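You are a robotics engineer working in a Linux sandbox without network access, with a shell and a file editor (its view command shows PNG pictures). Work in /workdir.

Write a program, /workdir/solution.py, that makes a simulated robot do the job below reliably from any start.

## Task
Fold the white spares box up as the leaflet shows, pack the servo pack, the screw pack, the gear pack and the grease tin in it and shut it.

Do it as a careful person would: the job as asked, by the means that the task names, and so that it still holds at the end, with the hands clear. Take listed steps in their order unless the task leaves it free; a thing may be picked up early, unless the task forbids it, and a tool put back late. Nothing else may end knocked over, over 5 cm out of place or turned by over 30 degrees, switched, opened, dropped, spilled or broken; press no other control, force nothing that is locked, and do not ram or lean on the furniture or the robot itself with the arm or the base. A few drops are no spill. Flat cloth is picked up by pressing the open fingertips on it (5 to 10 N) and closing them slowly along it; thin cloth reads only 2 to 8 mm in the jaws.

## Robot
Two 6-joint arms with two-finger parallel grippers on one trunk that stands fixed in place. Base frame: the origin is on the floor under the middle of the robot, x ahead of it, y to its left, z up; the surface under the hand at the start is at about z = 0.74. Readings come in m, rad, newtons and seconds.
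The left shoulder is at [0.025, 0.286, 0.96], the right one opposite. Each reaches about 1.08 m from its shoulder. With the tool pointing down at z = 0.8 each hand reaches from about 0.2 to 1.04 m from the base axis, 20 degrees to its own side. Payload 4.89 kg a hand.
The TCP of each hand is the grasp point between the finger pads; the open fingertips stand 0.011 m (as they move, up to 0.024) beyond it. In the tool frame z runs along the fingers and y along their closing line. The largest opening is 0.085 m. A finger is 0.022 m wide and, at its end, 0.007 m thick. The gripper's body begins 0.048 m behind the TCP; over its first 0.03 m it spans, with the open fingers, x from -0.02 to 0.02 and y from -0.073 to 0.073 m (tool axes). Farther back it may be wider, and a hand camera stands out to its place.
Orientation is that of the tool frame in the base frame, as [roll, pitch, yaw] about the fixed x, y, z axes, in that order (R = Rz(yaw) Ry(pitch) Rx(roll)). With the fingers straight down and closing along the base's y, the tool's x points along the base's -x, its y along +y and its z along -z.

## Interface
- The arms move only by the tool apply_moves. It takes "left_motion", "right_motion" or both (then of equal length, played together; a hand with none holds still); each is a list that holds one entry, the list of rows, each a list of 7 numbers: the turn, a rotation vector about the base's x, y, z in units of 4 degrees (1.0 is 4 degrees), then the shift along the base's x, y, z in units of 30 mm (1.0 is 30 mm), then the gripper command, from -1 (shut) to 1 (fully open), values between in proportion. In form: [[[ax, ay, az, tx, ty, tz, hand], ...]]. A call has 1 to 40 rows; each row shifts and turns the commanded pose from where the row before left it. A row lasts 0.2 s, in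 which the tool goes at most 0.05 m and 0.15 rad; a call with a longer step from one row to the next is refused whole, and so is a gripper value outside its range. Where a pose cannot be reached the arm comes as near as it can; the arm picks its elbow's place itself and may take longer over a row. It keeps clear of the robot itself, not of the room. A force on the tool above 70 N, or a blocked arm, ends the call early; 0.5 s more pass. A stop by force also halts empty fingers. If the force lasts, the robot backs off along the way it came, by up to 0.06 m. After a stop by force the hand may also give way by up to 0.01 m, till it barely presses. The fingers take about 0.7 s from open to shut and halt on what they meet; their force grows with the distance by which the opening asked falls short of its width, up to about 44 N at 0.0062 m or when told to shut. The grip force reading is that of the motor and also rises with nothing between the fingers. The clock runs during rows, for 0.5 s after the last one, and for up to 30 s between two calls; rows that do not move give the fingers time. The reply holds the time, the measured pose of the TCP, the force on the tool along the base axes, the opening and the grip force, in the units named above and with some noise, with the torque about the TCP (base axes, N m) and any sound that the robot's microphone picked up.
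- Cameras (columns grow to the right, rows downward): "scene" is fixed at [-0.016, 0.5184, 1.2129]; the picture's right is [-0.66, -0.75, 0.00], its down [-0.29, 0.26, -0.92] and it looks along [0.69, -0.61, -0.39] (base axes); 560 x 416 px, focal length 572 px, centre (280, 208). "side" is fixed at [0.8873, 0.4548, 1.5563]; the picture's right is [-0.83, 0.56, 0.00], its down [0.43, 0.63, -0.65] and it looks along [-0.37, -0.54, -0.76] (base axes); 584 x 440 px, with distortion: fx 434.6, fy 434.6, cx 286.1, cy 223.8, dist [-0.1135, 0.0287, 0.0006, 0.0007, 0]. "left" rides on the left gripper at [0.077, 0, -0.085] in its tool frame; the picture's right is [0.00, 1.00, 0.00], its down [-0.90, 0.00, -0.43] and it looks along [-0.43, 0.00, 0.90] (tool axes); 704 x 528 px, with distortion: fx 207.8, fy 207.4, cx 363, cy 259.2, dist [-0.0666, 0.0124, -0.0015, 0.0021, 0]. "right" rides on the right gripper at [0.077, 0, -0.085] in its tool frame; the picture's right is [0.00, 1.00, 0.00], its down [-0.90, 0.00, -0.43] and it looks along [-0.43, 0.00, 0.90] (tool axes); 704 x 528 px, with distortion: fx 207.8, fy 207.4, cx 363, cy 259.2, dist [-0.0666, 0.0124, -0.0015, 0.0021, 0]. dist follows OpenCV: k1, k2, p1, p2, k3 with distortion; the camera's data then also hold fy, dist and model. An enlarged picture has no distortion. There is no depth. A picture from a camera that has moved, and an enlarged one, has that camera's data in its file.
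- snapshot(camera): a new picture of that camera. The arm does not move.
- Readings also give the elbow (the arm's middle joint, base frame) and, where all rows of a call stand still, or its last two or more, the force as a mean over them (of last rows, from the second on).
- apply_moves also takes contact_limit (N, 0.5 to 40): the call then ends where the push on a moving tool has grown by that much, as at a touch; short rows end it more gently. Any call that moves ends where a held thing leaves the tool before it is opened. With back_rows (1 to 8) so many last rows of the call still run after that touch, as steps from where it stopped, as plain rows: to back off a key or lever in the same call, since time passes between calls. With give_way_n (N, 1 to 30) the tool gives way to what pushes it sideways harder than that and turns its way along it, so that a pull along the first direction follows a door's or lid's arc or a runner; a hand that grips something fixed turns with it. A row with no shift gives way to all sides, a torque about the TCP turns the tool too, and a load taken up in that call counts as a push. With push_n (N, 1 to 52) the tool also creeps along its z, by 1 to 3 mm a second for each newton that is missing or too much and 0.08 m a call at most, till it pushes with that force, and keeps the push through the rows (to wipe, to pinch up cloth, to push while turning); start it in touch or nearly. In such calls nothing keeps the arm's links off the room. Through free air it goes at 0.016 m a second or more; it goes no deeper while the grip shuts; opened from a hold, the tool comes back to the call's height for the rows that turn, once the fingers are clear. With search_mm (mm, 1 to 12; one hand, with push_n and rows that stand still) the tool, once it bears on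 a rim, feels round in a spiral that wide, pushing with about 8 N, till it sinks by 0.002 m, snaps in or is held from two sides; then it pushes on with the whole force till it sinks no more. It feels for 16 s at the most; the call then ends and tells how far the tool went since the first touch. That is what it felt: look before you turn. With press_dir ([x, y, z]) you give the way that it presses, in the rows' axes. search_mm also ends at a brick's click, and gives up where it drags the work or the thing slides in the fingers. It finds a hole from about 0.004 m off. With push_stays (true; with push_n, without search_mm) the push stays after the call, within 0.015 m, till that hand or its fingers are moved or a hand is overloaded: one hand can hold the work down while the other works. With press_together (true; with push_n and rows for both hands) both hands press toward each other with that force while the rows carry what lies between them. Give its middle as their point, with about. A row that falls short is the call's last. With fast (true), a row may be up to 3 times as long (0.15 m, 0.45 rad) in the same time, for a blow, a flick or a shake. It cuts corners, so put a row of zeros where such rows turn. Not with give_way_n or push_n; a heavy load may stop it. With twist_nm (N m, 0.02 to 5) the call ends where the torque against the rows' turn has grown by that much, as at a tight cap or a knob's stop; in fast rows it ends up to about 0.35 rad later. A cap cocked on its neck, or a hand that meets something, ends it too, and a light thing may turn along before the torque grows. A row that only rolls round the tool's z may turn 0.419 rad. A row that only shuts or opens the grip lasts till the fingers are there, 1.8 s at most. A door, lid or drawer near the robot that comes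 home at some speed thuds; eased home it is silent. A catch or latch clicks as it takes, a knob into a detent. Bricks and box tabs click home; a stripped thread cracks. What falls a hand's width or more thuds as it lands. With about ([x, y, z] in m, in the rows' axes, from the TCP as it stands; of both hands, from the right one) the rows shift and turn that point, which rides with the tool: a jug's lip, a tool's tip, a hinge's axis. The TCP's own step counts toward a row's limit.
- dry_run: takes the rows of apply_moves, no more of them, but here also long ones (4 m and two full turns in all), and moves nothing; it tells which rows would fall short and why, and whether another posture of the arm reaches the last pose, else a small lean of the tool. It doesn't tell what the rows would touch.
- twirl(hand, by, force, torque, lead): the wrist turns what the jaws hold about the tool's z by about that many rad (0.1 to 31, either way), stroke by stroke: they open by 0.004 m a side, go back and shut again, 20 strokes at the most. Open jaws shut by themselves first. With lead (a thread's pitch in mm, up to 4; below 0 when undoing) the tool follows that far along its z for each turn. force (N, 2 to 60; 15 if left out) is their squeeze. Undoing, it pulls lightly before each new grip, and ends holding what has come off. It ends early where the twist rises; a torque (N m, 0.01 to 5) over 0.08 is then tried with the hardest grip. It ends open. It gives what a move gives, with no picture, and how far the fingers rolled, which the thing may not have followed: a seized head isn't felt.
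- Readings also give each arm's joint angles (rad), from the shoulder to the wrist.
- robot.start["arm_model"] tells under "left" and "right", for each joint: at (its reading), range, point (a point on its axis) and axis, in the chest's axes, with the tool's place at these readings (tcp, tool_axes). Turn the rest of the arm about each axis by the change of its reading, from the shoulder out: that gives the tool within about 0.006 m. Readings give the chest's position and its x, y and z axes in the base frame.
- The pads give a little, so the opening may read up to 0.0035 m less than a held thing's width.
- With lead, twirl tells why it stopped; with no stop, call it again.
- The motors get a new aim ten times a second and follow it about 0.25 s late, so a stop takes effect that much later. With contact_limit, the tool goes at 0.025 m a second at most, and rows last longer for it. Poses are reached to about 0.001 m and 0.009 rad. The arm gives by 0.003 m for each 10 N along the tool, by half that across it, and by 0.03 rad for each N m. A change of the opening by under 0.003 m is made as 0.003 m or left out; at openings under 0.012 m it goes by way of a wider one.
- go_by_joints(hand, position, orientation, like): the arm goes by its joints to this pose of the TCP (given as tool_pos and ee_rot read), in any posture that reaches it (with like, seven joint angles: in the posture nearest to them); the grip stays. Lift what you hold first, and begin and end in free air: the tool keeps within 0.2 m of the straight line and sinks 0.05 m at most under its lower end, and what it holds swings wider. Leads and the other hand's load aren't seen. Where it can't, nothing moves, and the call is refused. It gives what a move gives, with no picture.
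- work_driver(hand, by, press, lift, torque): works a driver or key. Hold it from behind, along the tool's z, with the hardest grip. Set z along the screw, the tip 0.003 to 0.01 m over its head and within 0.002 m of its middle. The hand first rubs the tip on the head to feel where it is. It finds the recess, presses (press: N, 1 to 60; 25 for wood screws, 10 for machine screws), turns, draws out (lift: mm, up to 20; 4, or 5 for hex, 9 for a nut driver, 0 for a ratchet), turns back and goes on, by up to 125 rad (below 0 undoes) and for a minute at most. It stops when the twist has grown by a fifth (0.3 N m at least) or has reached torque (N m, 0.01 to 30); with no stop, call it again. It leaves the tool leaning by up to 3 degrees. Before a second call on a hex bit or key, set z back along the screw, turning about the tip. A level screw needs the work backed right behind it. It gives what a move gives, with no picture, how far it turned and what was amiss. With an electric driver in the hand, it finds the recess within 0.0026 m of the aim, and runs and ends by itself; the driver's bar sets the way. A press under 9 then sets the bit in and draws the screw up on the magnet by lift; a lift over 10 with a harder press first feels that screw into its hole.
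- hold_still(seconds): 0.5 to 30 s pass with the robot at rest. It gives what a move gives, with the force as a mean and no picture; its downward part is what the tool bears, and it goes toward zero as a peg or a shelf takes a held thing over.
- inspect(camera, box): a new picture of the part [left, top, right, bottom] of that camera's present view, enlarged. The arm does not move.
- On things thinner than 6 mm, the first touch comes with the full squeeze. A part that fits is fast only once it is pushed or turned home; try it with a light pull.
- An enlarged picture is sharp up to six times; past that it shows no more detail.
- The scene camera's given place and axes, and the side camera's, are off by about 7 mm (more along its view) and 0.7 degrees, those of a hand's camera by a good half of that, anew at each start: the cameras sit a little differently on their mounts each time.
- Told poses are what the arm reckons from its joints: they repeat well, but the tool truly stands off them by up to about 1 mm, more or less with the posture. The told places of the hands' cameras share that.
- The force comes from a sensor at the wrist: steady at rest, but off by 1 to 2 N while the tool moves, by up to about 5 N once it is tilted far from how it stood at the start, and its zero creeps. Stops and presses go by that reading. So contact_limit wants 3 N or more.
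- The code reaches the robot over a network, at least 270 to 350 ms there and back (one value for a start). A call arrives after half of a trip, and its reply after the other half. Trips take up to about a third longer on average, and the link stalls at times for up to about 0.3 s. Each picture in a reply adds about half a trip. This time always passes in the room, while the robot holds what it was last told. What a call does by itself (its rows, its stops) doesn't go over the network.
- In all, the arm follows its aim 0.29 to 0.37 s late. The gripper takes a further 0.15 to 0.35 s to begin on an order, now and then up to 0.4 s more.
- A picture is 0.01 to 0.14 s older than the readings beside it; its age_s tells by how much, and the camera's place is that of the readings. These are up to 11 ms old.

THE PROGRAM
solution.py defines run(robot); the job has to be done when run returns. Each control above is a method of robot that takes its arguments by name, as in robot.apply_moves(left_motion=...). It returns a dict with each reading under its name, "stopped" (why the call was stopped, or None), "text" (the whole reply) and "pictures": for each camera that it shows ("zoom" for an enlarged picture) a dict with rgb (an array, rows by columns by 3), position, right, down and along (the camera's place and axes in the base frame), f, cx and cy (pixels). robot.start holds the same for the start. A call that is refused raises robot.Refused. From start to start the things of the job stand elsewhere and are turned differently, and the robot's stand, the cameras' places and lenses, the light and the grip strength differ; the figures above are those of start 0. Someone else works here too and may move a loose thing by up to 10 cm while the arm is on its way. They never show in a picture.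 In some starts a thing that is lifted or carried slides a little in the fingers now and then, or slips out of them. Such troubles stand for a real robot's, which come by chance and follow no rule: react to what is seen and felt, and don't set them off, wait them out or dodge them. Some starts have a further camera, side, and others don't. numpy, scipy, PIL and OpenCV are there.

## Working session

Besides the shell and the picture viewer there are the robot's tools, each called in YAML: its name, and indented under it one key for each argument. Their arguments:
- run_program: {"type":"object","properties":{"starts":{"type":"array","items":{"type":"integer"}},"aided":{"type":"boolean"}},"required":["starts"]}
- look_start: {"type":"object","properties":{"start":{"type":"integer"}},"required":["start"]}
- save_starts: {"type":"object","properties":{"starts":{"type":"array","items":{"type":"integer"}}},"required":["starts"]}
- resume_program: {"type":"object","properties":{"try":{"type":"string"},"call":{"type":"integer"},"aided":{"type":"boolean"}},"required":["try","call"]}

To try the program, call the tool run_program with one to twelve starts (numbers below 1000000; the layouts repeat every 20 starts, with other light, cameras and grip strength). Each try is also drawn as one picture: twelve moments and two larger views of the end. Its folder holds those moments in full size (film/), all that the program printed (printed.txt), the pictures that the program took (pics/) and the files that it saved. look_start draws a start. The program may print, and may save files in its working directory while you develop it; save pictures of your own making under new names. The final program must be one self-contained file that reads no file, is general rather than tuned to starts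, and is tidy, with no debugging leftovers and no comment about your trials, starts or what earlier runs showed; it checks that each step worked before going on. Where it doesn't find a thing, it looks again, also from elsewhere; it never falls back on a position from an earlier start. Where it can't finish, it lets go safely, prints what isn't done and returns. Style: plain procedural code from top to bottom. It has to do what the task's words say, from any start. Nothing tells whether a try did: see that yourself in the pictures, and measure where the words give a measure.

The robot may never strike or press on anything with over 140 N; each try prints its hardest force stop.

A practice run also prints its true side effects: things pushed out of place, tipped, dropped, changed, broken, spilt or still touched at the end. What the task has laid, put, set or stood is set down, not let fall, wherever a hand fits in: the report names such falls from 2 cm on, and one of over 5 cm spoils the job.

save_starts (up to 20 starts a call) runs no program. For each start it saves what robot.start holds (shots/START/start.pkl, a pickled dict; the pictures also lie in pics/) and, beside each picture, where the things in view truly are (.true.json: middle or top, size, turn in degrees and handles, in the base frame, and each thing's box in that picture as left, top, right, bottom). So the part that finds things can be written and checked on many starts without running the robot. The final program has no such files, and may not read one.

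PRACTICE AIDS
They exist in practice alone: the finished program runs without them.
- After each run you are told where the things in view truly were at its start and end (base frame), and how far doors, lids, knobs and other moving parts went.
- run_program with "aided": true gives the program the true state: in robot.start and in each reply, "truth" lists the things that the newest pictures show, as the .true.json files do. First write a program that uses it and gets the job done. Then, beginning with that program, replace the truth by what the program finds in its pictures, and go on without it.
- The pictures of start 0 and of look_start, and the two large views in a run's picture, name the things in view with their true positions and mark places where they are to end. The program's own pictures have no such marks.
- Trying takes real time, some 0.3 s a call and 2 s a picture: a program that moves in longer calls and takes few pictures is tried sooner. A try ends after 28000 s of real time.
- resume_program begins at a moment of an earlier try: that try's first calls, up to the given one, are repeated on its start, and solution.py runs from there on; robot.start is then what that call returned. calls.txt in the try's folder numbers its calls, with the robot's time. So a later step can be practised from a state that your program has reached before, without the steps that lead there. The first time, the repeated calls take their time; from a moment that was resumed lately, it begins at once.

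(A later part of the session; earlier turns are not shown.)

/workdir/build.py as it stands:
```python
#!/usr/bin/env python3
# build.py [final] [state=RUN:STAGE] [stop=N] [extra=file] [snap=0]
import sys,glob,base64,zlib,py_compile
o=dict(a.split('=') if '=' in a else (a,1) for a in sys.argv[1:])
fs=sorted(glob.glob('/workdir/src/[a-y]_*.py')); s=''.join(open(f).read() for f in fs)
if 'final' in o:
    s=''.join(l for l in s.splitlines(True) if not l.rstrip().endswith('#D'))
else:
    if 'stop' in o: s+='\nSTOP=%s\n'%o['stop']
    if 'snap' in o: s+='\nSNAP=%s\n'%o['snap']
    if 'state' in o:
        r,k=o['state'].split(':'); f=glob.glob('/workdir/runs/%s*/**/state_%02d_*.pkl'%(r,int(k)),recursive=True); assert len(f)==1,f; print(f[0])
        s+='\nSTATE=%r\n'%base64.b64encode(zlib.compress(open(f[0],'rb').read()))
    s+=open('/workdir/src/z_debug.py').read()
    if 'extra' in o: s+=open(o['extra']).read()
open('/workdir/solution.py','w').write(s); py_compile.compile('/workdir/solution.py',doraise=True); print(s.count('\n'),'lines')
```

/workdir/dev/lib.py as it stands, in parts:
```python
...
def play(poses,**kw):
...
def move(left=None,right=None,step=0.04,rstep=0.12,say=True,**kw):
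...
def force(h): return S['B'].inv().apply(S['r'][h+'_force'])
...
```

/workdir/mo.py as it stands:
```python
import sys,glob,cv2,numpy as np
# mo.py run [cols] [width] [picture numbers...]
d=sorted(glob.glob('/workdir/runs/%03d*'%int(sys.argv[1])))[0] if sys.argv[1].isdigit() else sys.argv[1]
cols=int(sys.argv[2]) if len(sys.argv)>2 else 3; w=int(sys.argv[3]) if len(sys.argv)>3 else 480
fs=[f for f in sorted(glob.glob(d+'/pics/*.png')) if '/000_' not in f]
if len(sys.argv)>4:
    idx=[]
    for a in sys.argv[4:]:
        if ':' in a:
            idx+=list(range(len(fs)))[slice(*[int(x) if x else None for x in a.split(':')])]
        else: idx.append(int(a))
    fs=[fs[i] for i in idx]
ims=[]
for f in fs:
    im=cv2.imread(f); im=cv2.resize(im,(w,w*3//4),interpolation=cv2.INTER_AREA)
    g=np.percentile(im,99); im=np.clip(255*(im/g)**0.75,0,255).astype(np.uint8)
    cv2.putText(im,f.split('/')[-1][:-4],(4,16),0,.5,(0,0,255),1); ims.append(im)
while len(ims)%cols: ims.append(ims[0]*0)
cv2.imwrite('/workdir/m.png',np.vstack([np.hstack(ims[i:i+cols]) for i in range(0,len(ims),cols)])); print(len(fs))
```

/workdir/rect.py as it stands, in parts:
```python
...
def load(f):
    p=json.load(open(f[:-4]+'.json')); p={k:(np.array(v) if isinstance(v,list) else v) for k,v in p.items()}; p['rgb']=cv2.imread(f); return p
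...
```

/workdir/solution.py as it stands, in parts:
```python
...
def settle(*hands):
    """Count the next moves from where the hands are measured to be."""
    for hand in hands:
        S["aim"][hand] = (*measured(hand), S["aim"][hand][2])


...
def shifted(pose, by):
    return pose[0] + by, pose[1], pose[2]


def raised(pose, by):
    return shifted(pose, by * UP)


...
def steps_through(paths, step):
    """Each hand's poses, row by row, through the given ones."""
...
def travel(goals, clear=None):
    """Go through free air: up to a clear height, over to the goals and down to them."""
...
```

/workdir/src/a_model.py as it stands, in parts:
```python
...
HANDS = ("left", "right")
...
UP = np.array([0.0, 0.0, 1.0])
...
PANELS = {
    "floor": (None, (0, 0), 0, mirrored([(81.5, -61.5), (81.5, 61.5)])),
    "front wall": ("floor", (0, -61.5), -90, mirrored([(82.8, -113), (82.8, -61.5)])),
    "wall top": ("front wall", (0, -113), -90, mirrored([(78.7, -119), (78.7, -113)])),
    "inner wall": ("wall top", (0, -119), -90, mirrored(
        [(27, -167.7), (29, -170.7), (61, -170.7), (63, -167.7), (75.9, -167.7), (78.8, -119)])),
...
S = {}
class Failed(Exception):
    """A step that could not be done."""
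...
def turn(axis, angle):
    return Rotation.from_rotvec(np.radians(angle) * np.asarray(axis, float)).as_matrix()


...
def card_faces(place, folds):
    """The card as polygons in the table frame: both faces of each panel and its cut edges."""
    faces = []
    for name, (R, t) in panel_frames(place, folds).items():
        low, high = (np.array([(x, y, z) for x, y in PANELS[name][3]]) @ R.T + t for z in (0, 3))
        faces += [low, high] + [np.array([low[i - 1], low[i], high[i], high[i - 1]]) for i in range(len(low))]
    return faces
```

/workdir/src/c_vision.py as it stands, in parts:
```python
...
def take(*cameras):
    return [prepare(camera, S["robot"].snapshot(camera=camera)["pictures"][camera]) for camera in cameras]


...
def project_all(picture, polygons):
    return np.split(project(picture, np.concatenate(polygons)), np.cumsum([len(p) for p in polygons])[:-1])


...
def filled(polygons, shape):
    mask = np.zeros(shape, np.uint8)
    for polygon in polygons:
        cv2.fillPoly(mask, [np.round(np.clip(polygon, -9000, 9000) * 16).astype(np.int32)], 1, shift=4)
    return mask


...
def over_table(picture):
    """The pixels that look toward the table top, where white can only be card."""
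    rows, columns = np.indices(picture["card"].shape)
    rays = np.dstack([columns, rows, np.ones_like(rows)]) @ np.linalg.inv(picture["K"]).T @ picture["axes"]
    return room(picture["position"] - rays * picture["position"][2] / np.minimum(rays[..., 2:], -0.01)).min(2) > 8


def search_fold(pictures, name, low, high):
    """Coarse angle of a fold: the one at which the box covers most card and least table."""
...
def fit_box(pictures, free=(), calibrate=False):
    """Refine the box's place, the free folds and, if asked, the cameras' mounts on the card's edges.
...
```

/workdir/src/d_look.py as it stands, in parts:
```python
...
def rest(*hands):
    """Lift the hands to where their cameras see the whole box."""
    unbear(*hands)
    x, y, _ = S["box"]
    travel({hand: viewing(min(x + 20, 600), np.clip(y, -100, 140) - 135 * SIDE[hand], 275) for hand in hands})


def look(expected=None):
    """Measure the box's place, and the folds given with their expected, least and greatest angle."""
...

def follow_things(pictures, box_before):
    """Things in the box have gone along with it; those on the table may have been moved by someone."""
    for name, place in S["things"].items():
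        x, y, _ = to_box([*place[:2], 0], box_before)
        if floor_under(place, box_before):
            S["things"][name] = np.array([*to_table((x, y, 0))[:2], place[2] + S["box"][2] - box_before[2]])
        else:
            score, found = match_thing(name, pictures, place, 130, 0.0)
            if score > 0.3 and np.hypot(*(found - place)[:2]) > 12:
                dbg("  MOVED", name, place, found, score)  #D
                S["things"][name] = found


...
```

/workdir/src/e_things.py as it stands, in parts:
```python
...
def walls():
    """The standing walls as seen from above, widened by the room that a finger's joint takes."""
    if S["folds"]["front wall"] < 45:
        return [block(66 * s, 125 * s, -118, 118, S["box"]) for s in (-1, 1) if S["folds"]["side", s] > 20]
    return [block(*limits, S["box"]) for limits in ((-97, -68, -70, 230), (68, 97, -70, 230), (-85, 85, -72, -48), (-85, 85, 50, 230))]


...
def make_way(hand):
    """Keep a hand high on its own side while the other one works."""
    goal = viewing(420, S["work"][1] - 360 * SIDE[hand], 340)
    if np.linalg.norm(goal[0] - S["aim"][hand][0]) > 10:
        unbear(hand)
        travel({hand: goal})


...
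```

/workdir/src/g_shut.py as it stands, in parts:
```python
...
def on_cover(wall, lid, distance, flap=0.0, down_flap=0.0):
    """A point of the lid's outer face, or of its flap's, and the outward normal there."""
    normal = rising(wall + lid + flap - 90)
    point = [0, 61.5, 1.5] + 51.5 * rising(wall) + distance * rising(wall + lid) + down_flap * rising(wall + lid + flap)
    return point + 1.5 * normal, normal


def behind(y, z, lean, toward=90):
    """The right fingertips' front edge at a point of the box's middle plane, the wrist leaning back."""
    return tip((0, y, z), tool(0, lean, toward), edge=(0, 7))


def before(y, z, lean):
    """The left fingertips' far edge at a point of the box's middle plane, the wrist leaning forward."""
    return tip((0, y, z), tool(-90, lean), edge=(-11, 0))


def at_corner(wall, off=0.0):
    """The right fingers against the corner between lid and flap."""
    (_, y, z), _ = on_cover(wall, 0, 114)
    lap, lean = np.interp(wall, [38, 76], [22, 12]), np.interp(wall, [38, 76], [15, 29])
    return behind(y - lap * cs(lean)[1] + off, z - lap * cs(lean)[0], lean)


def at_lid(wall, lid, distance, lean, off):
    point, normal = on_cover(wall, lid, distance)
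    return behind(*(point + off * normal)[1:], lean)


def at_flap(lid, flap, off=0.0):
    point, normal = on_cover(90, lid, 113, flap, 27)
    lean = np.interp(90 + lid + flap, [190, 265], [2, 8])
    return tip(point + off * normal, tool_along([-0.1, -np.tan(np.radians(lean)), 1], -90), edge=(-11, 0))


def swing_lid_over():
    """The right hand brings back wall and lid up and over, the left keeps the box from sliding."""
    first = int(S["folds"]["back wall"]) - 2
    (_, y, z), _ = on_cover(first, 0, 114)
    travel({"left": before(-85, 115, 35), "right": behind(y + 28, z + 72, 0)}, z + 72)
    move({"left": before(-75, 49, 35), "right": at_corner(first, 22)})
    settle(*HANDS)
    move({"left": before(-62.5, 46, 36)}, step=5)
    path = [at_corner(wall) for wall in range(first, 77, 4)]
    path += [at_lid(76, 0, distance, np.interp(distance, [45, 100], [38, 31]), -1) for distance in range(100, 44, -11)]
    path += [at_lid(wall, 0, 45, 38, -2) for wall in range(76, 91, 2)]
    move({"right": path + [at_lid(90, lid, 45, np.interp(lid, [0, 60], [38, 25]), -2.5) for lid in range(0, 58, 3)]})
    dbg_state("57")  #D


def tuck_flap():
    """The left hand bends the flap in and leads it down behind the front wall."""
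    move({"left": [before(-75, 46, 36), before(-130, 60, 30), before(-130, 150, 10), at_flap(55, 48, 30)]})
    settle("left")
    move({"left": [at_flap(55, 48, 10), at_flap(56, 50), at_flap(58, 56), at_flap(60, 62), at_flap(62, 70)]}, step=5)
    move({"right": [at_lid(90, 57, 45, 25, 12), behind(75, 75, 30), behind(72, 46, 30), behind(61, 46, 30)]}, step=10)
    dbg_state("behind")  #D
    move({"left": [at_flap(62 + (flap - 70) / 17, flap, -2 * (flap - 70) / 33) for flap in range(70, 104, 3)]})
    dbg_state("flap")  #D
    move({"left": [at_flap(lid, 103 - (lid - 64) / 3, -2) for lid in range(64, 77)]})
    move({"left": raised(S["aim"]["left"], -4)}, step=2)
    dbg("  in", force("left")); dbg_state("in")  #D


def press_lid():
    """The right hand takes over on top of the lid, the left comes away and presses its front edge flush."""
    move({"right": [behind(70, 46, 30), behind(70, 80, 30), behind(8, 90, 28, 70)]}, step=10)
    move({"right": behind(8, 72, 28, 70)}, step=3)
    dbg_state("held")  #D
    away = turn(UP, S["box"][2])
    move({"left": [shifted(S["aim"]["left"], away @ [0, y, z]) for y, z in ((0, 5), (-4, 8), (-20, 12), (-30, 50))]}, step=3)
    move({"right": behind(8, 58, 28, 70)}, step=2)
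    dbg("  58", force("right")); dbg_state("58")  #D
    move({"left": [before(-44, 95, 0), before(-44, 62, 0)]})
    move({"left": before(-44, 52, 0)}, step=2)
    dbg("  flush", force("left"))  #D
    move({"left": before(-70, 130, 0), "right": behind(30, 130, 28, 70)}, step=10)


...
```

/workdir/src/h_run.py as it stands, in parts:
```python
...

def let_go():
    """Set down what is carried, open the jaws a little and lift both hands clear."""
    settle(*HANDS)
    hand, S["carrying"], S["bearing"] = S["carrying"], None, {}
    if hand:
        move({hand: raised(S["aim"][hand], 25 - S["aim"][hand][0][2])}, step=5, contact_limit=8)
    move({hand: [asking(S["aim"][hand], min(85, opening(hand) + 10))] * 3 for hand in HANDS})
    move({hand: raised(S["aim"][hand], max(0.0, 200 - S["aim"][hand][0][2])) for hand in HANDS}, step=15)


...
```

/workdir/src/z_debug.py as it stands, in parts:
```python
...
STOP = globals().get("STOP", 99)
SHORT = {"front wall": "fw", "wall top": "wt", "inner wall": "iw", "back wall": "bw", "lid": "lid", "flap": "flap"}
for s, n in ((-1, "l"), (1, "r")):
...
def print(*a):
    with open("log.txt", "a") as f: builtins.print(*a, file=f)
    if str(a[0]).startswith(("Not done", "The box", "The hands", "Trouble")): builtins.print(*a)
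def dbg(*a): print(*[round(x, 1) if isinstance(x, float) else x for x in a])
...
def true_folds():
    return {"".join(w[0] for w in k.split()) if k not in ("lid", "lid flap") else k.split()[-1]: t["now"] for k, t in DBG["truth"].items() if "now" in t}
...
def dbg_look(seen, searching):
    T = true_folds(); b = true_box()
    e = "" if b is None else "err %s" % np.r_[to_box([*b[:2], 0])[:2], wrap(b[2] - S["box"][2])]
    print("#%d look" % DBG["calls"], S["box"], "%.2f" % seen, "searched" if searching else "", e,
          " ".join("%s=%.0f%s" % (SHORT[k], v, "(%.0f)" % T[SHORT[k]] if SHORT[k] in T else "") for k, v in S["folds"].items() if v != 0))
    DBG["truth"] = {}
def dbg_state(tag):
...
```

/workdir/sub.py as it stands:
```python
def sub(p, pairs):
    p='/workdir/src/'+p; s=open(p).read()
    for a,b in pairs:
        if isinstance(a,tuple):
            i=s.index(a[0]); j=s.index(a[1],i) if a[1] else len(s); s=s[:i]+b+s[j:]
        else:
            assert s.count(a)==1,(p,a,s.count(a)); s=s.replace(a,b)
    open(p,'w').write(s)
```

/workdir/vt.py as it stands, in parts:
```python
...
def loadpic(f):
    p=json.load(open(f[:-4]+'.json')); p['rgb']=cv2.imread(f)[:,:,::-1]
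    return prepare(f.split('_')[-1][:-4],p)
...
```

```bash
cd /workdir; python - <<'E'
from sub import sub
sub('g_shut.py',[(('def swing_lid_over():','def tuck_flap():'),'''def swing_lid_over():
    """The right hand brings back wall and lid up and over, the left keeps the box from sliding."""
    wall, lid = int(S["folds"]["back wall"]) - 2, int(S["folds"]["lid"])
    if lid < 15:
        (_, y, z), _ = on_cover(wall, 0, 114)
        above, start, lid = behind(y + 28, z + 72, 0), at_corner(wall, 22), 0
        path = [at_corner(angle) for angle in range(wall, 77, 4)]
        path += [at_lid(76, 0, distance, np.interp(distance, [45, 100], [38, 31]), -1) for distance in range(100, 44, -11)]
        wall = 76
    else:
        # A lid that has sprung open again stands high enough to be pushed on its face.
        above, start, path = at_lid(wall, lid, 110, 38, 35), at_lid(wall, lid, 45, 38, 15), []
    travel({"left": before(-85, 115, 35), "right": above}, above[0][2] - 20)
    move({"left": before(-75, 49, 35), "right": start})
    settle(*HANDS)
    move({"left": before(-62.5, 46, 36)}, step=5)
    path += [at_lid(angle, lid, 45, 38, -2) for angle in range(wall, 91, 2)]
    move({"right": path + [at_lid(90, angle, 45, np.interp(angle, [0, 60], [38, 25]), -2.5) for angle in range(min(lid, 57), 58, 3)]})
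    dbg_state("57")  #D


'''),
('''    settle("left")
    move({"left": [at_flap(55, 48, 10)''','''    settle("left")
    dbg_cover()  #D
    move({"left": [at_flap(55, 48, 10)'''),
(('def press_lid():',None),'''def take_over_lid():
    """The right hand holds the lid down from above while the left comes away."""
    move({"right": [behind(70, 46, 30), behind(70, 80, 30), behind(8, 90, 28, 70)]}, step=10)
    move({"right": behind(8, 72, 28, 70)}, step=3)
    dbg_state("held")  #D
    away = turn(UP, S["box"][2])
    move({"left": [shifted(S["aim"]["left"], away @ [0, y, z]) for y, z in ((0, 5), (-4, 8), (-20, 12), (-30, 50))]}, step=3)
    move({"right": behind(8, 61, 28, 70)}, step=2)
    dbg("  58", force("right")); dbg_state("58")  #D
    move({"right": behind(30, 130, 28, 70)}, step=10)


def press_lid(height):
    """Press the lid's front edge down, flush with the walls."""
    make_way("right")
    travel({"left": before(-44, 100, 0)}, 100)
    move({"left": before(-44, height, 0)}, step=3)
    dbg("  flush", force("left")); dbg_state("flush")  #D


def is_shut():
    """Whether the box's outline is that of the shut box."""
    box, folds = S["box"], S["folds"]
    S["folds"] = {**dict.fromkeys(PANELS, 90.0), "back wall": 88, "lid": 92}
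    rest(*HANDS)
    pictures = take(*HANDS)
    seen = fit_box(pictures)
    search_fold(pictures, "lid", 2, 92)
    dbg_look(seen, False)  #D
    shut = seen > 0.35 and S["folds"]["lid"] > 90
    S["box"], S["folds"] = box, folds
    return shut


def shut_lid():
    for height in (54, 53, 52):
        if S["folds"]["lid"] < 70:
            swing_lid_over()
            tuck_flap()
            take_over_lid()
        press_lid(height)
        if is_shut():
            return
        look_again()
    raise Failed("the lid does not stay shut")
''')])
sub('d_look.py',[('''def follow_things(''','''def look_again():
    """Look after a mishap, when back wall and lid, once creased, may stand at any angle."""
    look({"back wall": (50, 20, 90), "lid": (25, 0, 90)} if S["folds"]["back wall"] > 20 else None)


def follow_things(''')])
sub('h_run.py',[('''            let_go()
            look()''','''            let_go()
            look_again()''')])
open('src/z_debug.py','a').write('''def dbg_cover():
    box, folds = S["box"], S["folds"]
    S["folds"] = {**folds, "back wall": 88, "lid": 57}
    P = take("left")
    search_fold(P, "lid", -3, 92); a = S["folds"]["lid"]
    seen = fit_box(P, ["lid", "flap"])
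    print("  cover: search", a, "fit %.2f" % seen, S["box"] - box, S["folds"]["lid"], S["folds"]["flap"], true_folds())
    S["box"], S["folds"] = box, folds
''')
E
./build.py state=051_start16:17
```

```text
/workdir/runs/051_start16/state_17_293.pkl
1657 lines
```

resume_program:
  try: "051_start16"
  call: 293
  aided: true

```text
start 16: the program crashed; ended at 887 s after 30 calls; force stops 0; side effects: none; picture: runs/056_start16/film.png
truly, at the start (base frame, m): white spares box middle [0.573, 0.023, 0.741], turned -58.0 degrees; servo pack middle [0.714, 0.28, 0.75], turned 173.0 degrees; white spares box inside top [0.575, 0.024, 0.743], turned -58.0 degrees; screw pack middle [0.686, -0.258, 0.748], turned -156.0 degrees; gear pack middle [0.507, 0.199, 0.748], turned -90.0 degrees; grease tin middle [0.662, -0.158, 0.748], turned -166.0 degrees; white spares box left lid wing middle [0.67, 0.194, 0.741], turned to 0.0 degrees (shut 90.0, open 0.0); white spares box right front ear middle [0.555, -0.114, 0.741], turned to -0.0 degrees (shut 90.0, open 0.0); white spares box lid flap middle [0.783, 0.152, 0.741], turned to 0.0 degrees (shut 90.0, open 0.0); white spares box lid middle [0.717, 0.111, 0.741], turned to -0.0 degrees (shut 90.0, open 0.0); white spares box right side middle [0.629, -0.069, 0.741], turned to -0.0 degrees (shut 90.0, open 0.0); white spares box left back ear middle [0.591, 0.159, 0.741], turned to 0.0 degrees (shut 90.0, open 0.0); white spares box wall top middle [0.474, -0.038, 0.741], turned to -0.0 degrees (shut 90.0, open 0.0); white spares box inner wall middle [0.45, -0.053, 0.741], turned to -0.0 degrees (shut 90.0, open 0.0); white spares box front wall middle [0.499, -0.023, 0.741], turned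 to -0.0 degrees (shut 90.0, open 0.0); white spares box back wall middle [0.648, 0.068, 0.741], turned to -0.0 degrees (shut 90.0, open 0.0)
truly, at the end (base frame, m): white spares box middle [0.525, 0.045, 0.741], turned -91.0 degrees; servo pack middle [0.504, 0.08, 0.753], turned 90.0 degrees; white spares box inside top [0.527, 0.045, 0.743], turned -91.0 degrees; screw pack middle [0.55, 0.074, 0.751], turned -92.0 degrees; gear pack middle [0.501, 0.015, 0.751], turned -92.0 degrees; grease tin middle [0.546, 0.015, 0.751], turned -168.0 degrees; white spares box right back ear middle [0.582, -0.01, 0.767], turned to 89.5 degrees (shut 90.0, open 0.0); white spares box left lid wing middle [0.531, 0.122, 0.774], turned to 88.3 degrees (shut 90.0, open 0.0); white spares box right lid wing middle [0.528, -0.033, 0.774], turned to 88.2 degrees (shut 90.0, open 0.0); white spares box left side middle [0.527, 0.126, 0.767], turned to 89.2 degrees (shut 90.0, open 0.0); white spares box right side middle [0.523, -0.037, 0.767], turned to 89.2 degrees (shut 90.0, open 0.0); white spares box lid middle [0.532, 0.044, 0.793], turned to 92.4 degrees (shut 90.0, open 0.0); white spares box back wall middle [0.588, 0.043, 0.767], turned to 87.5 degrees (shut 90.0, open 0.0); white spares box left front ear middle [0.468, 0.099, 0.767], turned to 89.6 degrees (shut 90.0, open 0.0); white spares box wall top middle [0.467, 0.046, 0.793], turned to 88.0 degrees (shut 90.0, open 0.0); white spares box lid flap middle [0.475, 0.046, 0.772], turned to 87.3 degrees (shut 90.0, open 0.0)
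truly, parts that move: white spares box left lid wing turns from 90 (shut) to 0 (open) degrees: 0 at the start, 0 to 88.7 on the way, 88.3 at the end; white spares box right front ear turns from 90 (shut) to 0 (open) degrees: -0 at the start, -0 to -0 on the way, -0 at the end; white spares box lid flap turns from 90 (shut) to 0 (open) degrees: 0 at the start, 0 to 101.3 on the way, 87.3 at the end; white spares box lid turns from 90 (shut) to 0 (open) degrees: -0 at the start, -0 to 92.4 on the way, 92.4 at the end; white spares box right side turns from 90 (shut) to 0 (open) degrees: -0 at the start, -0 to 89.8 on the way, 89.2 at the end; white spares box left back ear turns from 90 (shut) to 0 (open) degrees: 0 at the start, 0 to 90.1 on the way, 89.5 at the end; white spares box wall top turns from 90 (shut) to 0 (open) degrees: -0 at the start, -0 to 93.5 on the way, 88 at the end; white spares box inner wall turns from 90 (shut) to 0 (open) degrees: -0 at the start, -0 to 108.9 on the way, 91.2 at the end
Traceback (most recent call last):
  File "solution.py", line 1557, in run
    carefully(shut_lid)
    ~~~~~~~~~^^^^^^^^^^
  File "solution.py", line 1521, in carefully
    return step(*arguments)
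  File "solution.py", line 1497, in shut_lid
    if is_shut():
       ~~~~~~~^^
  File "solution.py", line 1484, in is_shut
    dbg_look(seen, False)  #D
    ~~~~~~~~^^^^^^^^^^^^^
  File "solution.py", line 1614, in dbg_look
    " ".join("%s=%.0f%s" % (SHORT[k], v, "(%.0f)" % T[SHORT[k]] if SHORT[k] in T else "") for k, v in S["folds"].items() if v != 0))
    ~~~~~~~~^^^^^^^^^^^^^^^^^^^^^^^^^^^^^^^^^^^^^^^^^^^^^^^^^^^^^^^^^^^^^^^^^^^^^^^^^^^^^^^^^^^^^^^^^^^^^^^^^^^^^^^^^^^^^^^^^^^^^^^
  File "solution.py", line 1614, in <genexpr>
    " ".join("%s=%.0f%s" % (SHORT[k], v, "(%.0f)" % T[SHORT[k]] if SHORT[k] in T else "") for k, v in S["folds"].items() if v != 0))
                            ~~~~~^^^
KeyError: 'floor'
```

```bash
cd /workdir; cat runs/056_start16/log.txt; python mo.py 56 4 400 2:
```

```text
== stage 17 shut_lid call 293 t 813.9
#299 57 box [ 1.2 -0.7 -0.1] tilt 0 bw=90 flap=46 fw=90 iw=91 lbe=90 lfe=90 lid=54 llw=89 rbe=90 wt=88
  cover: search 57.0 fit 0.55 [-1.1 -1.4 -0.5] 58.5511803014743 39.64999550587015 {'lid': 54.5, 'flap': 46.2, 'bw': 90.5, 'lbe': 90.0, 'rbe': 90.0, 'llw': 88.6, 'rlw': 88.6, 'wt': 88.0, 'ls': 89.2, 'rs': 89.2}
#304 behind box [ 1.2 -2.2 -0.1] tilt 0 bw=87 flap=61 fw=89 iw=91 lbe=89 lfe=90 lid=67 llw=89 rbe=89 wt=88
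#306 flap box [ 1.2 -2.2 -0.1] tilt 0 bw=86 flap=101 fw=89 iw=91 lbe=89 lfe=90 lid=69 llw=89 rbe=89 wt=88
  in [-3.6  2.  15.3]
#309 in box [ 1.2 -2.2 -0.1] tilt 0 bw=87 flap=100 fw=90 iw=91 lbe=89 lfe=90 lid=80 llw=89 rbe=89 wt=88
#312 held box [ 1.2 -1.7 -0.1] tilt 0 bw=86 flap=99 fw=90 iw=91 lbe=89 lfe=90 lid=80 rbe=89 rlw=89 wt=88
  58 [-2.2  0.3  5.5]
#315 58 box [ 1.2 -0.5 -0.3] tilt 0 bw=87 flap=88 iw=91 lbe=89 lid=91 llw=88 rbe=89 rlw=88 rs=89 wt=88
  flush [0.  0.1 3.7]
#320 flush box [ 1.2 -0.6 -0.1] tilt 0 flap=87 fw=89 iw=91 lfe=90 lid=92 llw=88 ls=89 rlw=88 rs=89 wt=88
9
```

```bash
cd /workdir; sed -i 's/^SHORT = {"front wall"/SHORT = {"floor": "fl", "front wall"/' src/z_debug.py; cat > dev/sprung.py <<'E'

def TEST():
    swing_lid_over()
    tuck = tuck_flap
    move({"left": [before(-75, 46, 36), before(-130, 60, 30), before(-130, 150, 10), at_flap(55, 48, 30)]})
    move({"left": [at_flap(55, 48, 10), at_flap(56, 50), at_flap(58, 56), at_flap(60, 62), at_flap(62, 70)]}, step=5)
    let_go()
    dbg_state("let go")
    dbg("shut?", is_shut())
    look_again()
    dbg_state("looked")
    return False
E
./build.py state=051_start16:17 extra=dev/sprung.py
```

```text
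/workdir/runs/051_start16/state_17_293.pkl
1669 lines
```

resume_program:
  try: "051_start16"
  call: 293
  aided: true

```text
start 16: the program ran to its end; ended at 866 s after 24 calls; force stops 0; side effects: none; picture: runs/057_start16/film.png
truly, at the start (base frame, m): white spares box middle [0.573, 0.023, 0.741], turned -58.0 degrees; servo pack middle [0.714, 0.28, 0.75], turned 173.0 degrees; white spares box inside top [0.575, 0.024, 0.743], turned -58.0 degrees; screw pack middle [0.686, -0.258, 0.748], turned -156.0 degrees; gear pack middle [0.507, 0.199, 0.748], turned -90.0 degrees; grease tin middle [0.662, -0.158, 0.748], turned -166.0 degrees; white spares box left lid wing middle [0.67, 0.194, 0.741], turned to 0.0 degrees (shut 90.0, open 0.0); white spares box right front ear middle [0.555, -0.114, 0.741], turned to -0.0 degrees (shut 90.0, open 0.0); white spares box lid flap middle [0.783, 0.152, 0.741], turned to 0.0 degrees (shut 90.0, open 0.0); white spares box lid middle [0.717, 0.111, 0.741], turned to -0.0 degrees (shut 90.0, open 0.0); white spares box right side middle [0.629, -0.069, 0.741], turned to -0.0 degrees (shut 90.0, open 0.0); white spares box left back ear middle [0.591, 0.159, 0.741], turned to 0.0 degrees (shut 90.0, open 0.0); white spares box wall top middle [0.474, -0.038, 0.741], turned to -0.0 degrees (shut 90.0, open 0.0); white spares box inner wall middle [0.45, -0.053, 0.741], turned to -0.0 degrees (shut 90.0, open 0.0); white spares box front wall middle [0.499, -0.023, 0.741], turned to -0.0 degrees (shut 90.0, open 0.0); white spares box back wall middle [0.648, 0.068, 0.741], turned to -0.0 degrees (shut 90.0, open 0.0)
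truly, at the end (base frame, m): white spares box middle [0.528, 0.047, 0.741], turned -95.0 degrees; servo pack middle [0.507, 0.082, 0.753], turned 87.0 degrees; white spares box inside top [0.529, 0.047, 0.743], turned -95.0 degrees; screw pack middle [0.554, 0.075, 0.751], turned -95.0 degrees; gear pack middle [0.502, 0.018, 0.751], turned -95.0 degrees; grease tin middle [0.547, 0.016, 0.751], turned -171.0 degrees; white spares box lid flap middle [0.618, 0.039, 0.908], turned to 46.9 degrees (shut 90.0, open 0.0); white spares box lid middle [0.627, 0.038, 0.837], turned to 35.6 degrees (shut 90.0, open 0.0); white spares box right lid wing middle [0.602, -0.037, 0.841], turned to 88.6 degrees (shut 90.0, open 0.0); white spares box left lid wing middle [0.616, 0.117, 0.841], turned to 88.6 degrees (shut 90.0, open 0.0); white spares box wall top middle [0.469, 0.052, 0.793], turned to 88.0 degrees (shut 90.0, open 0.0); white spares box front wall middle [0.466, 0.052, 0.767], turned to 89.4 degrees (shut 90.0, open 0.0); white spares box inner wall middle [0.473, 0.052, 0.768], turned to 91.2 degrees (shut 90.0, open 0.0); white spares box back wall middle [0.606, 0.04, 0.761], turned to 49.5 degrees (shut 90.0, open 0.0); white spares box left front ear middle [0.474, 0.104, 0.767], turned to 89.6 degrees (shut 90.0, open 0.0); white spares box right front ear middle [0.465, 0.0, 0.767], turned to 89.6 degrees (shut 90.0, open 0.0)
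truly, parts that move: white spares box left lid wing turns from 90 (shut) to 0 (open) degrees: 0 at the start, 0 to 88.6 on the way, 88.6 at the end; white spares box right front ear turns from 90 (shut) to 0 (open) degrees: -0 at the start, -0 to 89.6 on the way, 89.6 at the end; white spares box lid flap turns from 90 (shut) to 0 (open) degrees: 0 at the start, 0 to 60.2 on the way, 46.9 at the end; white spares box lid turns from 90 (shut) to 0 (open) degrees: -0 at the start, -0 to 67 on the way, 35.6 at the end; white spares box right side turns from 90 (shut) to 0 (open) degrees: -0 at the start, -0 to 89.2 on the way, 89.2 at the end; white spares box left back ear turns from 90 (shut) to 0 (open) degrees: 0 at the start, 0 to 90.1 on the way, 86.4 at the end; white spares box wall top turns from 90 (shut) to 0 (open) degrees: -0 at the start, -0 to 88.2 on the way, 88 at the end; white spares box inner wall turns from 90 (shut) to 0 (open) degrees: -0 at the start, -0 to 91.2 on the way, 91.2 at the end
Trouble: a pose is out of reach.
Not done: shut the lid (a pose is out of reach).
The hands could not be lifted clear: a pose is out of reach.
```

```bash
cd /workdir; cat runs/057_start16/log.txt; python mo.py 57 4 400 2:
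```

```text
#299 57 box [ 0.9 -0.5  0.3] tilt 0 bw=90 flap=46 fw=90 iw=91 lbe=90 lfe=90 lid=54 llw=89 rbe=90 wt=88
#304 let go box [-1.1  1.5 -0.7] tilt 0 bw=60 flap=48 fw=89 iw=91 lfe=90 lid=42 llw=89 rbe=87 rlw=89 wt=88
#307 look [528.3  47.8 -95.2] 0.35  err [ 0.8 -0.4  0.3] fl=90 fw=90 wt=90 iw=90 bw=88(50) lid=92(36) flap=90(47) ls=90(89) llw=90(89) lfe=90(90) lbe=90(86) rs=90(89) rlw=90(89) rfe=90 rbe=90(86)
shut? True
#310 look [526.5  48.1 -95.4] 0.63  err [0.9 1.4 0.5] fw=91 wt=83 iw=97 bw=48(50) lid=37(36) flap=48(47) ls=94(89) llw=92(89) lfe=90(90) lbe=87(86) rs=94(89) rlw=93(89) rfe=90 rbe=86(86)
#311 looked box [0.9 1.4 0.5] tilt 0 bw=50 flap=47 lbe=86 lfe=90 lid=36 llw=89 ls=89 rbe=86 rlw=89 rs=89
== stage 17 shut_lid call 311 t 852.0
  >> #312 right hand out of reach, approached as far as the arm can: row 15 (row 15: joint 3 at its end (1 is at the shoulder); short by 0.003 m and 0.035 rad)
Trouble: a pose is out of reach.
  >> #314 right hand out of reach, approached as far as the arm can: row 2 (row 2: joint 3 at its end (1 is at the shoulder); short by 0.013 m and 0.0 rad)
Not done: shut the lid (a pose is out of reach).
#315 failed box [1.  1.2 0.7] tilt 0 bw=50 flap=47 fw=89 iw=91 lfe=90 lid=36 llw=89 rbe=86 rlw=89 wt=88
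  >> #317 right hand out of reach, approached as far as the arm can: row 2 (row 2: joint 3 at its end (1 is at the shoulder); short by 0.013 m and 0.0 rad)
The hands could not be lifted clear: a pose is out of reach.
7
```

```bash
cd /workdir; ls runs/057_start16/pics | grep png; cat > t3.py <<'E'
exec(open('vt.py').read())
for n in (8,16,14,6,18,19,11,2,-1):
    d='runs/051_start%d/'%(n if n>0 else 16)
    k,st,_=pickle.load(open(glob.glob(d+'state_17*')[0],'rb')); S.update(st)
    if n<0: d='runs/057_start16/'
    S["folds"].update(dict.fromkeys(list(PANELS)[1:],90.0)); S["folds"].update({"back wall": 88, "lid": 92})
    fs=sorted(glob.glob(d+'pics/*_left.png')); fs=[f for f in fs if json.load(open(f[:-4]+'.json'))['position'][2]<1.05]
    f=fs[-1]; i=int(f.split('/')[-1][:3])
    P=[loadpic(f),loadpic(d+'pics/%03d_right.png'%(i+1))]
    b=S['box']; seen=fit_box(P); r=[]
    for picture in P:
        away = cv2.distanceTransform(1 - filled(project_all(picture, card_faces(S["box"], S["folds"])), picture["card"].shape), cv2.DIST_L2, 5)
        ring = (away > 3) & (away < 12) & over_table(picture)
        r.append((picture["card"][ring] > 0.4).mean())
    print(n,seen,S['box']-b,r)
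E
python t3.py
```

```text
344_right.png
350_zoom.png
355_zoom.png
357_left.png
358_right.png
360_left.png
361_right.png
362_zoom.png
367_zoom.png
8 0.676605504587156 [ 0.51  0.31 -0.15] [np.float64(0.0), np.float64(0.0)]
16 0.5839080459770115 [ 0.79 -0.01 -0.57] [np.float64(0.0), np.float64(0.0)]
14 0.6605504587155964 [ 0.85 -0.63 -0.41] [np.float64(0.0), np.float64(0.0)]
6 0.6068965517241379 [-0.14  0.11  0.14] [np.float64(0.0), np.float64(0.0)]
18 0.5852534562211982 [ 0.53  0.23 -0.18] [np.float64(0.0), np.float64(0.0)]
19 0.6620689655172414 [-0.99  0.93  0.06] [np.float64(0.0), np.float64(0.0)]
11 0.6857798165137615 [0.4  0.36 0.33] [np.float64(0.0), np.float64(0.0)]
2 0.6682027649769585 [-2.4   0.09 -0.53] [np.float64(0.0), np.float64(0.0)]
-1 0.29128440366972475 [ 2.41  1.92 -4.01] [np.float64(0.36923765478144116), np.float64(0.15258568851473242)]
```

```bash
cd /workdir; python - <<'E'
from sub import sub
sub('g_shut.py',[(('''    wall, lid = int(S["folds"]["back wall"]) - 2''','''    move({"left": before(-75, 49, 35), "right": start})'''),'''    wall, lid = int(S["folds"]["back wall"]) - 2, int(S["folds"]["lid"])
    (_, y, z), _ = on_cover(wall, lid, 114)
    if lid < 15:
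        start, path = at_corner(wall, 22), [at_corner(angle) for angle in range(wall, 77, 4)]
        path += [at_lid(76, 0, distance, np.interp(distance, [45, 100], [38, 31]), -1) for distance in range(100, 44, -11)]
        wall, lid = 76, 0
    else:
        # A lid that has sprung open again stands high enough to be pushed on its face.
        start, path = at_lid(wall, lid, 45, 38, 15), []
    travel({"left": before(-85, 115, 35), "right": behind(y + 32, z + 65, 0)}, z + 65)
    S["clear"] = 215.0
'''),
(('def is_shut():','def shut_lid():'),'''def is_shut():
    """Whether the outline of the shut box is seen, and no card stands out beyond it."""
    box, folds = S["box"], S["folds"]
    S["folds"] = {**dict.fromkeys(PANELS, 90.0), "back wall": 88, "lid": 92}
    rest(*HANDS)
    pictures = take(*HANDS)
    seen, beyond = fit_box(pictures), []
    for picture in pictures:
        covered = filled(project_all(picture, card_faces(S["box"], S["folds"])), picture["card"].shape)
        away = cv2.distanceTransform(1 - covered, cv2.DIST_L2, 5)
        beyond.append(np.mean(picture["card"][(away > 3) & (away < 12) & over_table(picture)] > 0.4))
    dbg_look(seen, False); dbg("  beyond", 100 * np.array(beyond))  #D
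    S["box"], S["folds"] = box, folds
    return seen > 0.35 and max(beyond) < 0.04


''')])
sub('h_run.py',[('''    move({hand: raised(S["aim"][hand], max(0.0, 200 - S["aim"][hand][0][2])) for hand in HANDS}, step=15)''',
'''    lifts = {hand: max(0.0, S["clear"] + 35 - S["aim"][hand][0][2]) for hand in HANDS}
    play(steps_through({hand: [raised(S["aim"][hand], lifts[hand])] for hand in HANDS}, 15))''')])
E
./build.py state=051_start16:17 extra=dev/sprung.py
```

```text
/workdir/runs/051_start16/state_17_293.pkl
1672 lines
```

resume_program:
  try: "051_start16"
  call: 293
  aided: true

```text
start 16: the program ran to its end; ended at 927 s after 48 calls; force stops 0; side effects: none; picture: runs/058_start16/film.png
truly, at the start (base frame, m): white spares box middle [0.573, 0.023, 0.741], turned -58.0 degrees; servo pack middle [0.714, 0.28, 0.75], turned 173.0 degrees; white spares box inside top [0.575, 0.024, 0.743], turned -58.0 degrees; screw pack middle [0.686, -0.258, 0.748], turned -156.0 degrees; gear pack middle [0.507, 0.199, 0.748], turned -90.0 degrees; grease tin middle [0.662, -0.158, 0.748], turned -166.0 degrees; white spares box left lid wing middle [0.67, 0.194, 0.741], turned to 0.0 degrees (shut 90.0, open 0.0); white spares box right front ear middle [0.555, -0.114, 0.741], turned to -0.0 degrees (shut 90.0, open 0.0); white spares box lid flap middle [0.783, 0.152, 0.741], turned to 0.0 degrees (shut 90.0, open 0.0); white spares box lid middle [0.717, 0.111, 0.741], turned to -0.0 degrees (shut 90.0, open 0.0); white spares box right side middle [0.629, -0.069, 0.741], turned to -0.0 degrees (shut 90.0, open 0.0); white spares box left back ear middle [0.591, 0.159, 0.741], turned to 0.0 degrees (shut 90.0, open 0.0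); white spares box wall top middle [0.474, -0.038, 0.741], turned to -0.0 degrees (shut 90.0, open 0.0); white spares box inner wall middle [0.45, -0.053, 0.741], turned to -0.0 degrees (shut 90.0, open 0.0); white spares box front wall middle [0.499, -0.023, 0.741], turned to -0.0 degrees (shut 90.0, open 0.0); white spares box back wall middle [0.648, 0.068, 0.741], turned to -0.0 degrees (shut 90.0, open 0.0)
truly, at the end (base frame, m): white spares box middle [0.525, 0.046, 0.741], turned -93.0 degrees; servo pack middle [0.504, 0.082, 0.753], turned 88.0 degrees; white spares box inside top [0.526, 0.046, 0.743], turned -93.0 degrees; screw pack middle [0.551, 0.075, 0.751], turned -93.0 degrees; gear pack middle [0.5, 0.017, 0.751], turned -93.0 degrees; grease tin middle [0.545, 0.016, 0.751], turned -170.0 degrees; white spares box right back ear middle [0.581, -0.01, 0.767], turned to 89.4 degrees (shut 90.0, open 0.0); white spares box left back ear middle [0.586, 0.096, 0.767], turned to 89.4 degrees (shut 90.0, open 0.0); white spares box left lid wing middle [0.533, 0.123, 0.774], turned to 88.3 degrees (shut 90.0, open 0.0); white spares box right lid wing middle [0.525, -0.032, 0.774], turned to 88.2 degrees (shut 90.0, open 0.0); white spares box left side middle [0.529, 0.128, 0.767], turned to 89.2 degrees (shut 90.0, open 0.0); white spares box right side middle [0.521, -0.036, 0.767], turned to 89.2 degrees (shut 90.0, open 0.0); white spares box lid middle [0.532, 0.046, 0.793], turned to 92.0 degrees (shut 90.0, open 0.0); white spares box back wall middle [0.587, 0.043, 0.767], turned to 87.5 degrees (shut 90.0, open 0.0); white spares box left front ear middle [0.469, 0.101, 0.767], turned to 89.6 degrees (shut 90.0, open 0.0); white spares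 box wall top middle [0.466, 0.049, 0.793], turned to 88.0 degrees (shut 90.0, open 0.0)
truly, parts that move: white spares box left lid wing turns from 90 (shut) to 0 (open) degrees: 0 at the start, 0 to 88.6 on the way, 88.3 at the end; white spares box right front ear turns from 90 (shut) to 0 (open) degrees: -0 at the start, -0 to -0 on the way, -0 at the end; white spares box lid flap turns from 90 (shut) to 0 (open) degrees: 0 at the start, 0 to 102.9 on the way, 87.6 at the end; white spares box lid turns from 90 (shut) to 0 (open) degrees: -0 at the start, -0 to 92 on the way, 92 at the end; white spares box right side turns from 90 (shut) to 0 (open) degrees: -0 at the start, -0 to 89.2 on the way, 89.2 at the end; white spares box left back ear turns from 90 (shut) to 0 (open) degrees: 0 at the start, 0 to 90.1 on the way, 89.4 at the end; white spares box wall top turns from 90 (shut) to 0 (open) degrees: -0 at the start, -0 to 88.2 on the way, 88 at the end; white spares box inner wall turns from 90 (shut) to 0 (open) degrees: -0 at the start, -0 to 91.2 on the way, 91.2 at the end
The box is folded, packed and shut.
```

```bash
cd /workdir; cat runs/058_start16/log.txt; python mo.py 58 4 400 2:
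```

```text
#299 57 box [ 1.7 -0.5 -0.1] tilt 0 bw=90 flap=46 fw=90 iw=91 lbe=90 lfe=90 lid=54 llw=89 rbe=90 wt=88
#304 let go box [-0.9 -0.6 -1.3] tilt 0 flap=47 fw=89 iw=91 lbe=86 lfe=90 lid=35 llw=89 rbe=86 rlw=89 wt=88
#307 look [525.6  47.7 -93.1] 0.33  err [ 0.9 -0.1  0.5] fl=90 fw=90 wt=90 iw=90 bw=88(49) lid=92(35) flap=90(47) ls=90(89) llw=90(89) lfe=90(90) lbe=90(86) rs=90(89) rlw=90(89) rfe=90 rbe=90(86)
  beyond [31.1 14.7]
shut? False
#310 look [524.4  47.7 -92.9] 0.68  err [0.8 1.1 0.4] fw=91 wt=83 iw=97 bw=47(49) lid=36(35) flap=48(47) ls=94(89) llw=92(89) lfe=90(90) lbe=87(86) rs=94(89) rlw=93(89) rfe=90 rbe=86(86)
#311 looked box [0.8 1.1 0.4] tilt 0 bw=49 flap=47 lbe=86 lfe=90 lid=35 llw=89 ls=89 rbe=86 rlw=89 rs=89
== stage 17 shut_lid call 311 t 853.5
#316 57 box [ 1.4  0.3 -0.3] tilt 0 bw=89 flap=47 fw=89 iw=91 lbe=90 lfe=90 lid=59 llw=89 rbe=90 wt=88
  cover: search 62.0 fit 0.58 [ 1.2 -1.5 -0.2] 61.165567990133 40.102284157347896 {'lid': 57.6, 'flap': 46.8, 'bw': 90.1, 'lbe': 89.7, 'rbe': 89.7, 'llw': 88.6, 'rlw': 88.6, 'wt': 88.0, 'ls': 89.1, 'rs': 89.2}
#321 behind box [ 1.4  0.3 -0.3] tilt 0 bw=90 flap=63 fw=89 iw=91 lbe=90 lfe=90 lid=64 llw=89 rbe=90 wt=88
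#323 flap box [1.6 0.1 0.1] tilt 0 bw=89 flap=103 fw=89 iw=91 lbe=90 lfe=90 lid=66 llw=88 rbe=90 wt=88
  in [-4.1  1.7 15. ]
#326 in box [1.6 0.1 0.1] tilt 0 bw=90 flap=101 fw=90 iw=91 lbe=90 lfe=90 lid=76 llw=88 rbe=90 wt=88
#329 held box [1.6 0.3 0.1] tilt 0 bw=86 flap=95 fw=90 iw=91 lbe=89 lfe=90 lid=80 rbe=89 rlw=89 wt=88
  58 [-1.5  0.7  4.9]
#332 58 box [1.5 0.5 0.1] tilt 0 bw=87 flap=88 iw=91 lbe=89 lid=91 llw=88 rbe=89 rlw=88 rs=89 wt=88
  flush [ 0.6 -0.3  1.5]
#337 flush box [1.6 0.5 0.1] tilt 0 flap=88 fw=89 iw=91 lfe=90 lid=92 llw=88 ls=89 rlw=88 rs=89 wt=88
#340 look [525.4  46.9 -93.1] 0.53  err [ 0.9 -0.6  0.2] fl=90 fw=90 wt=90(88) iw=90 bw=88(88) lid=92(92) flap=90 ls=90(89) llw=90(88) lfe=90(90) lbe=90(89) rs=90(89) rlw=90(88) rfe=90 rbe=90(89)
  beyond [0. 0.]
#341 end box [1.6 0.5 0.1] tilt 0 bw=88 lbe=89 lfe=90 lid=92 llw=88 ls=89 rbe=89 rlw=88 rs=89 wt=88
The box is folded, packed and shut.
17
```

```bash
cd /workdir; ./build.py snap=0
```

```text
1660 lines
```

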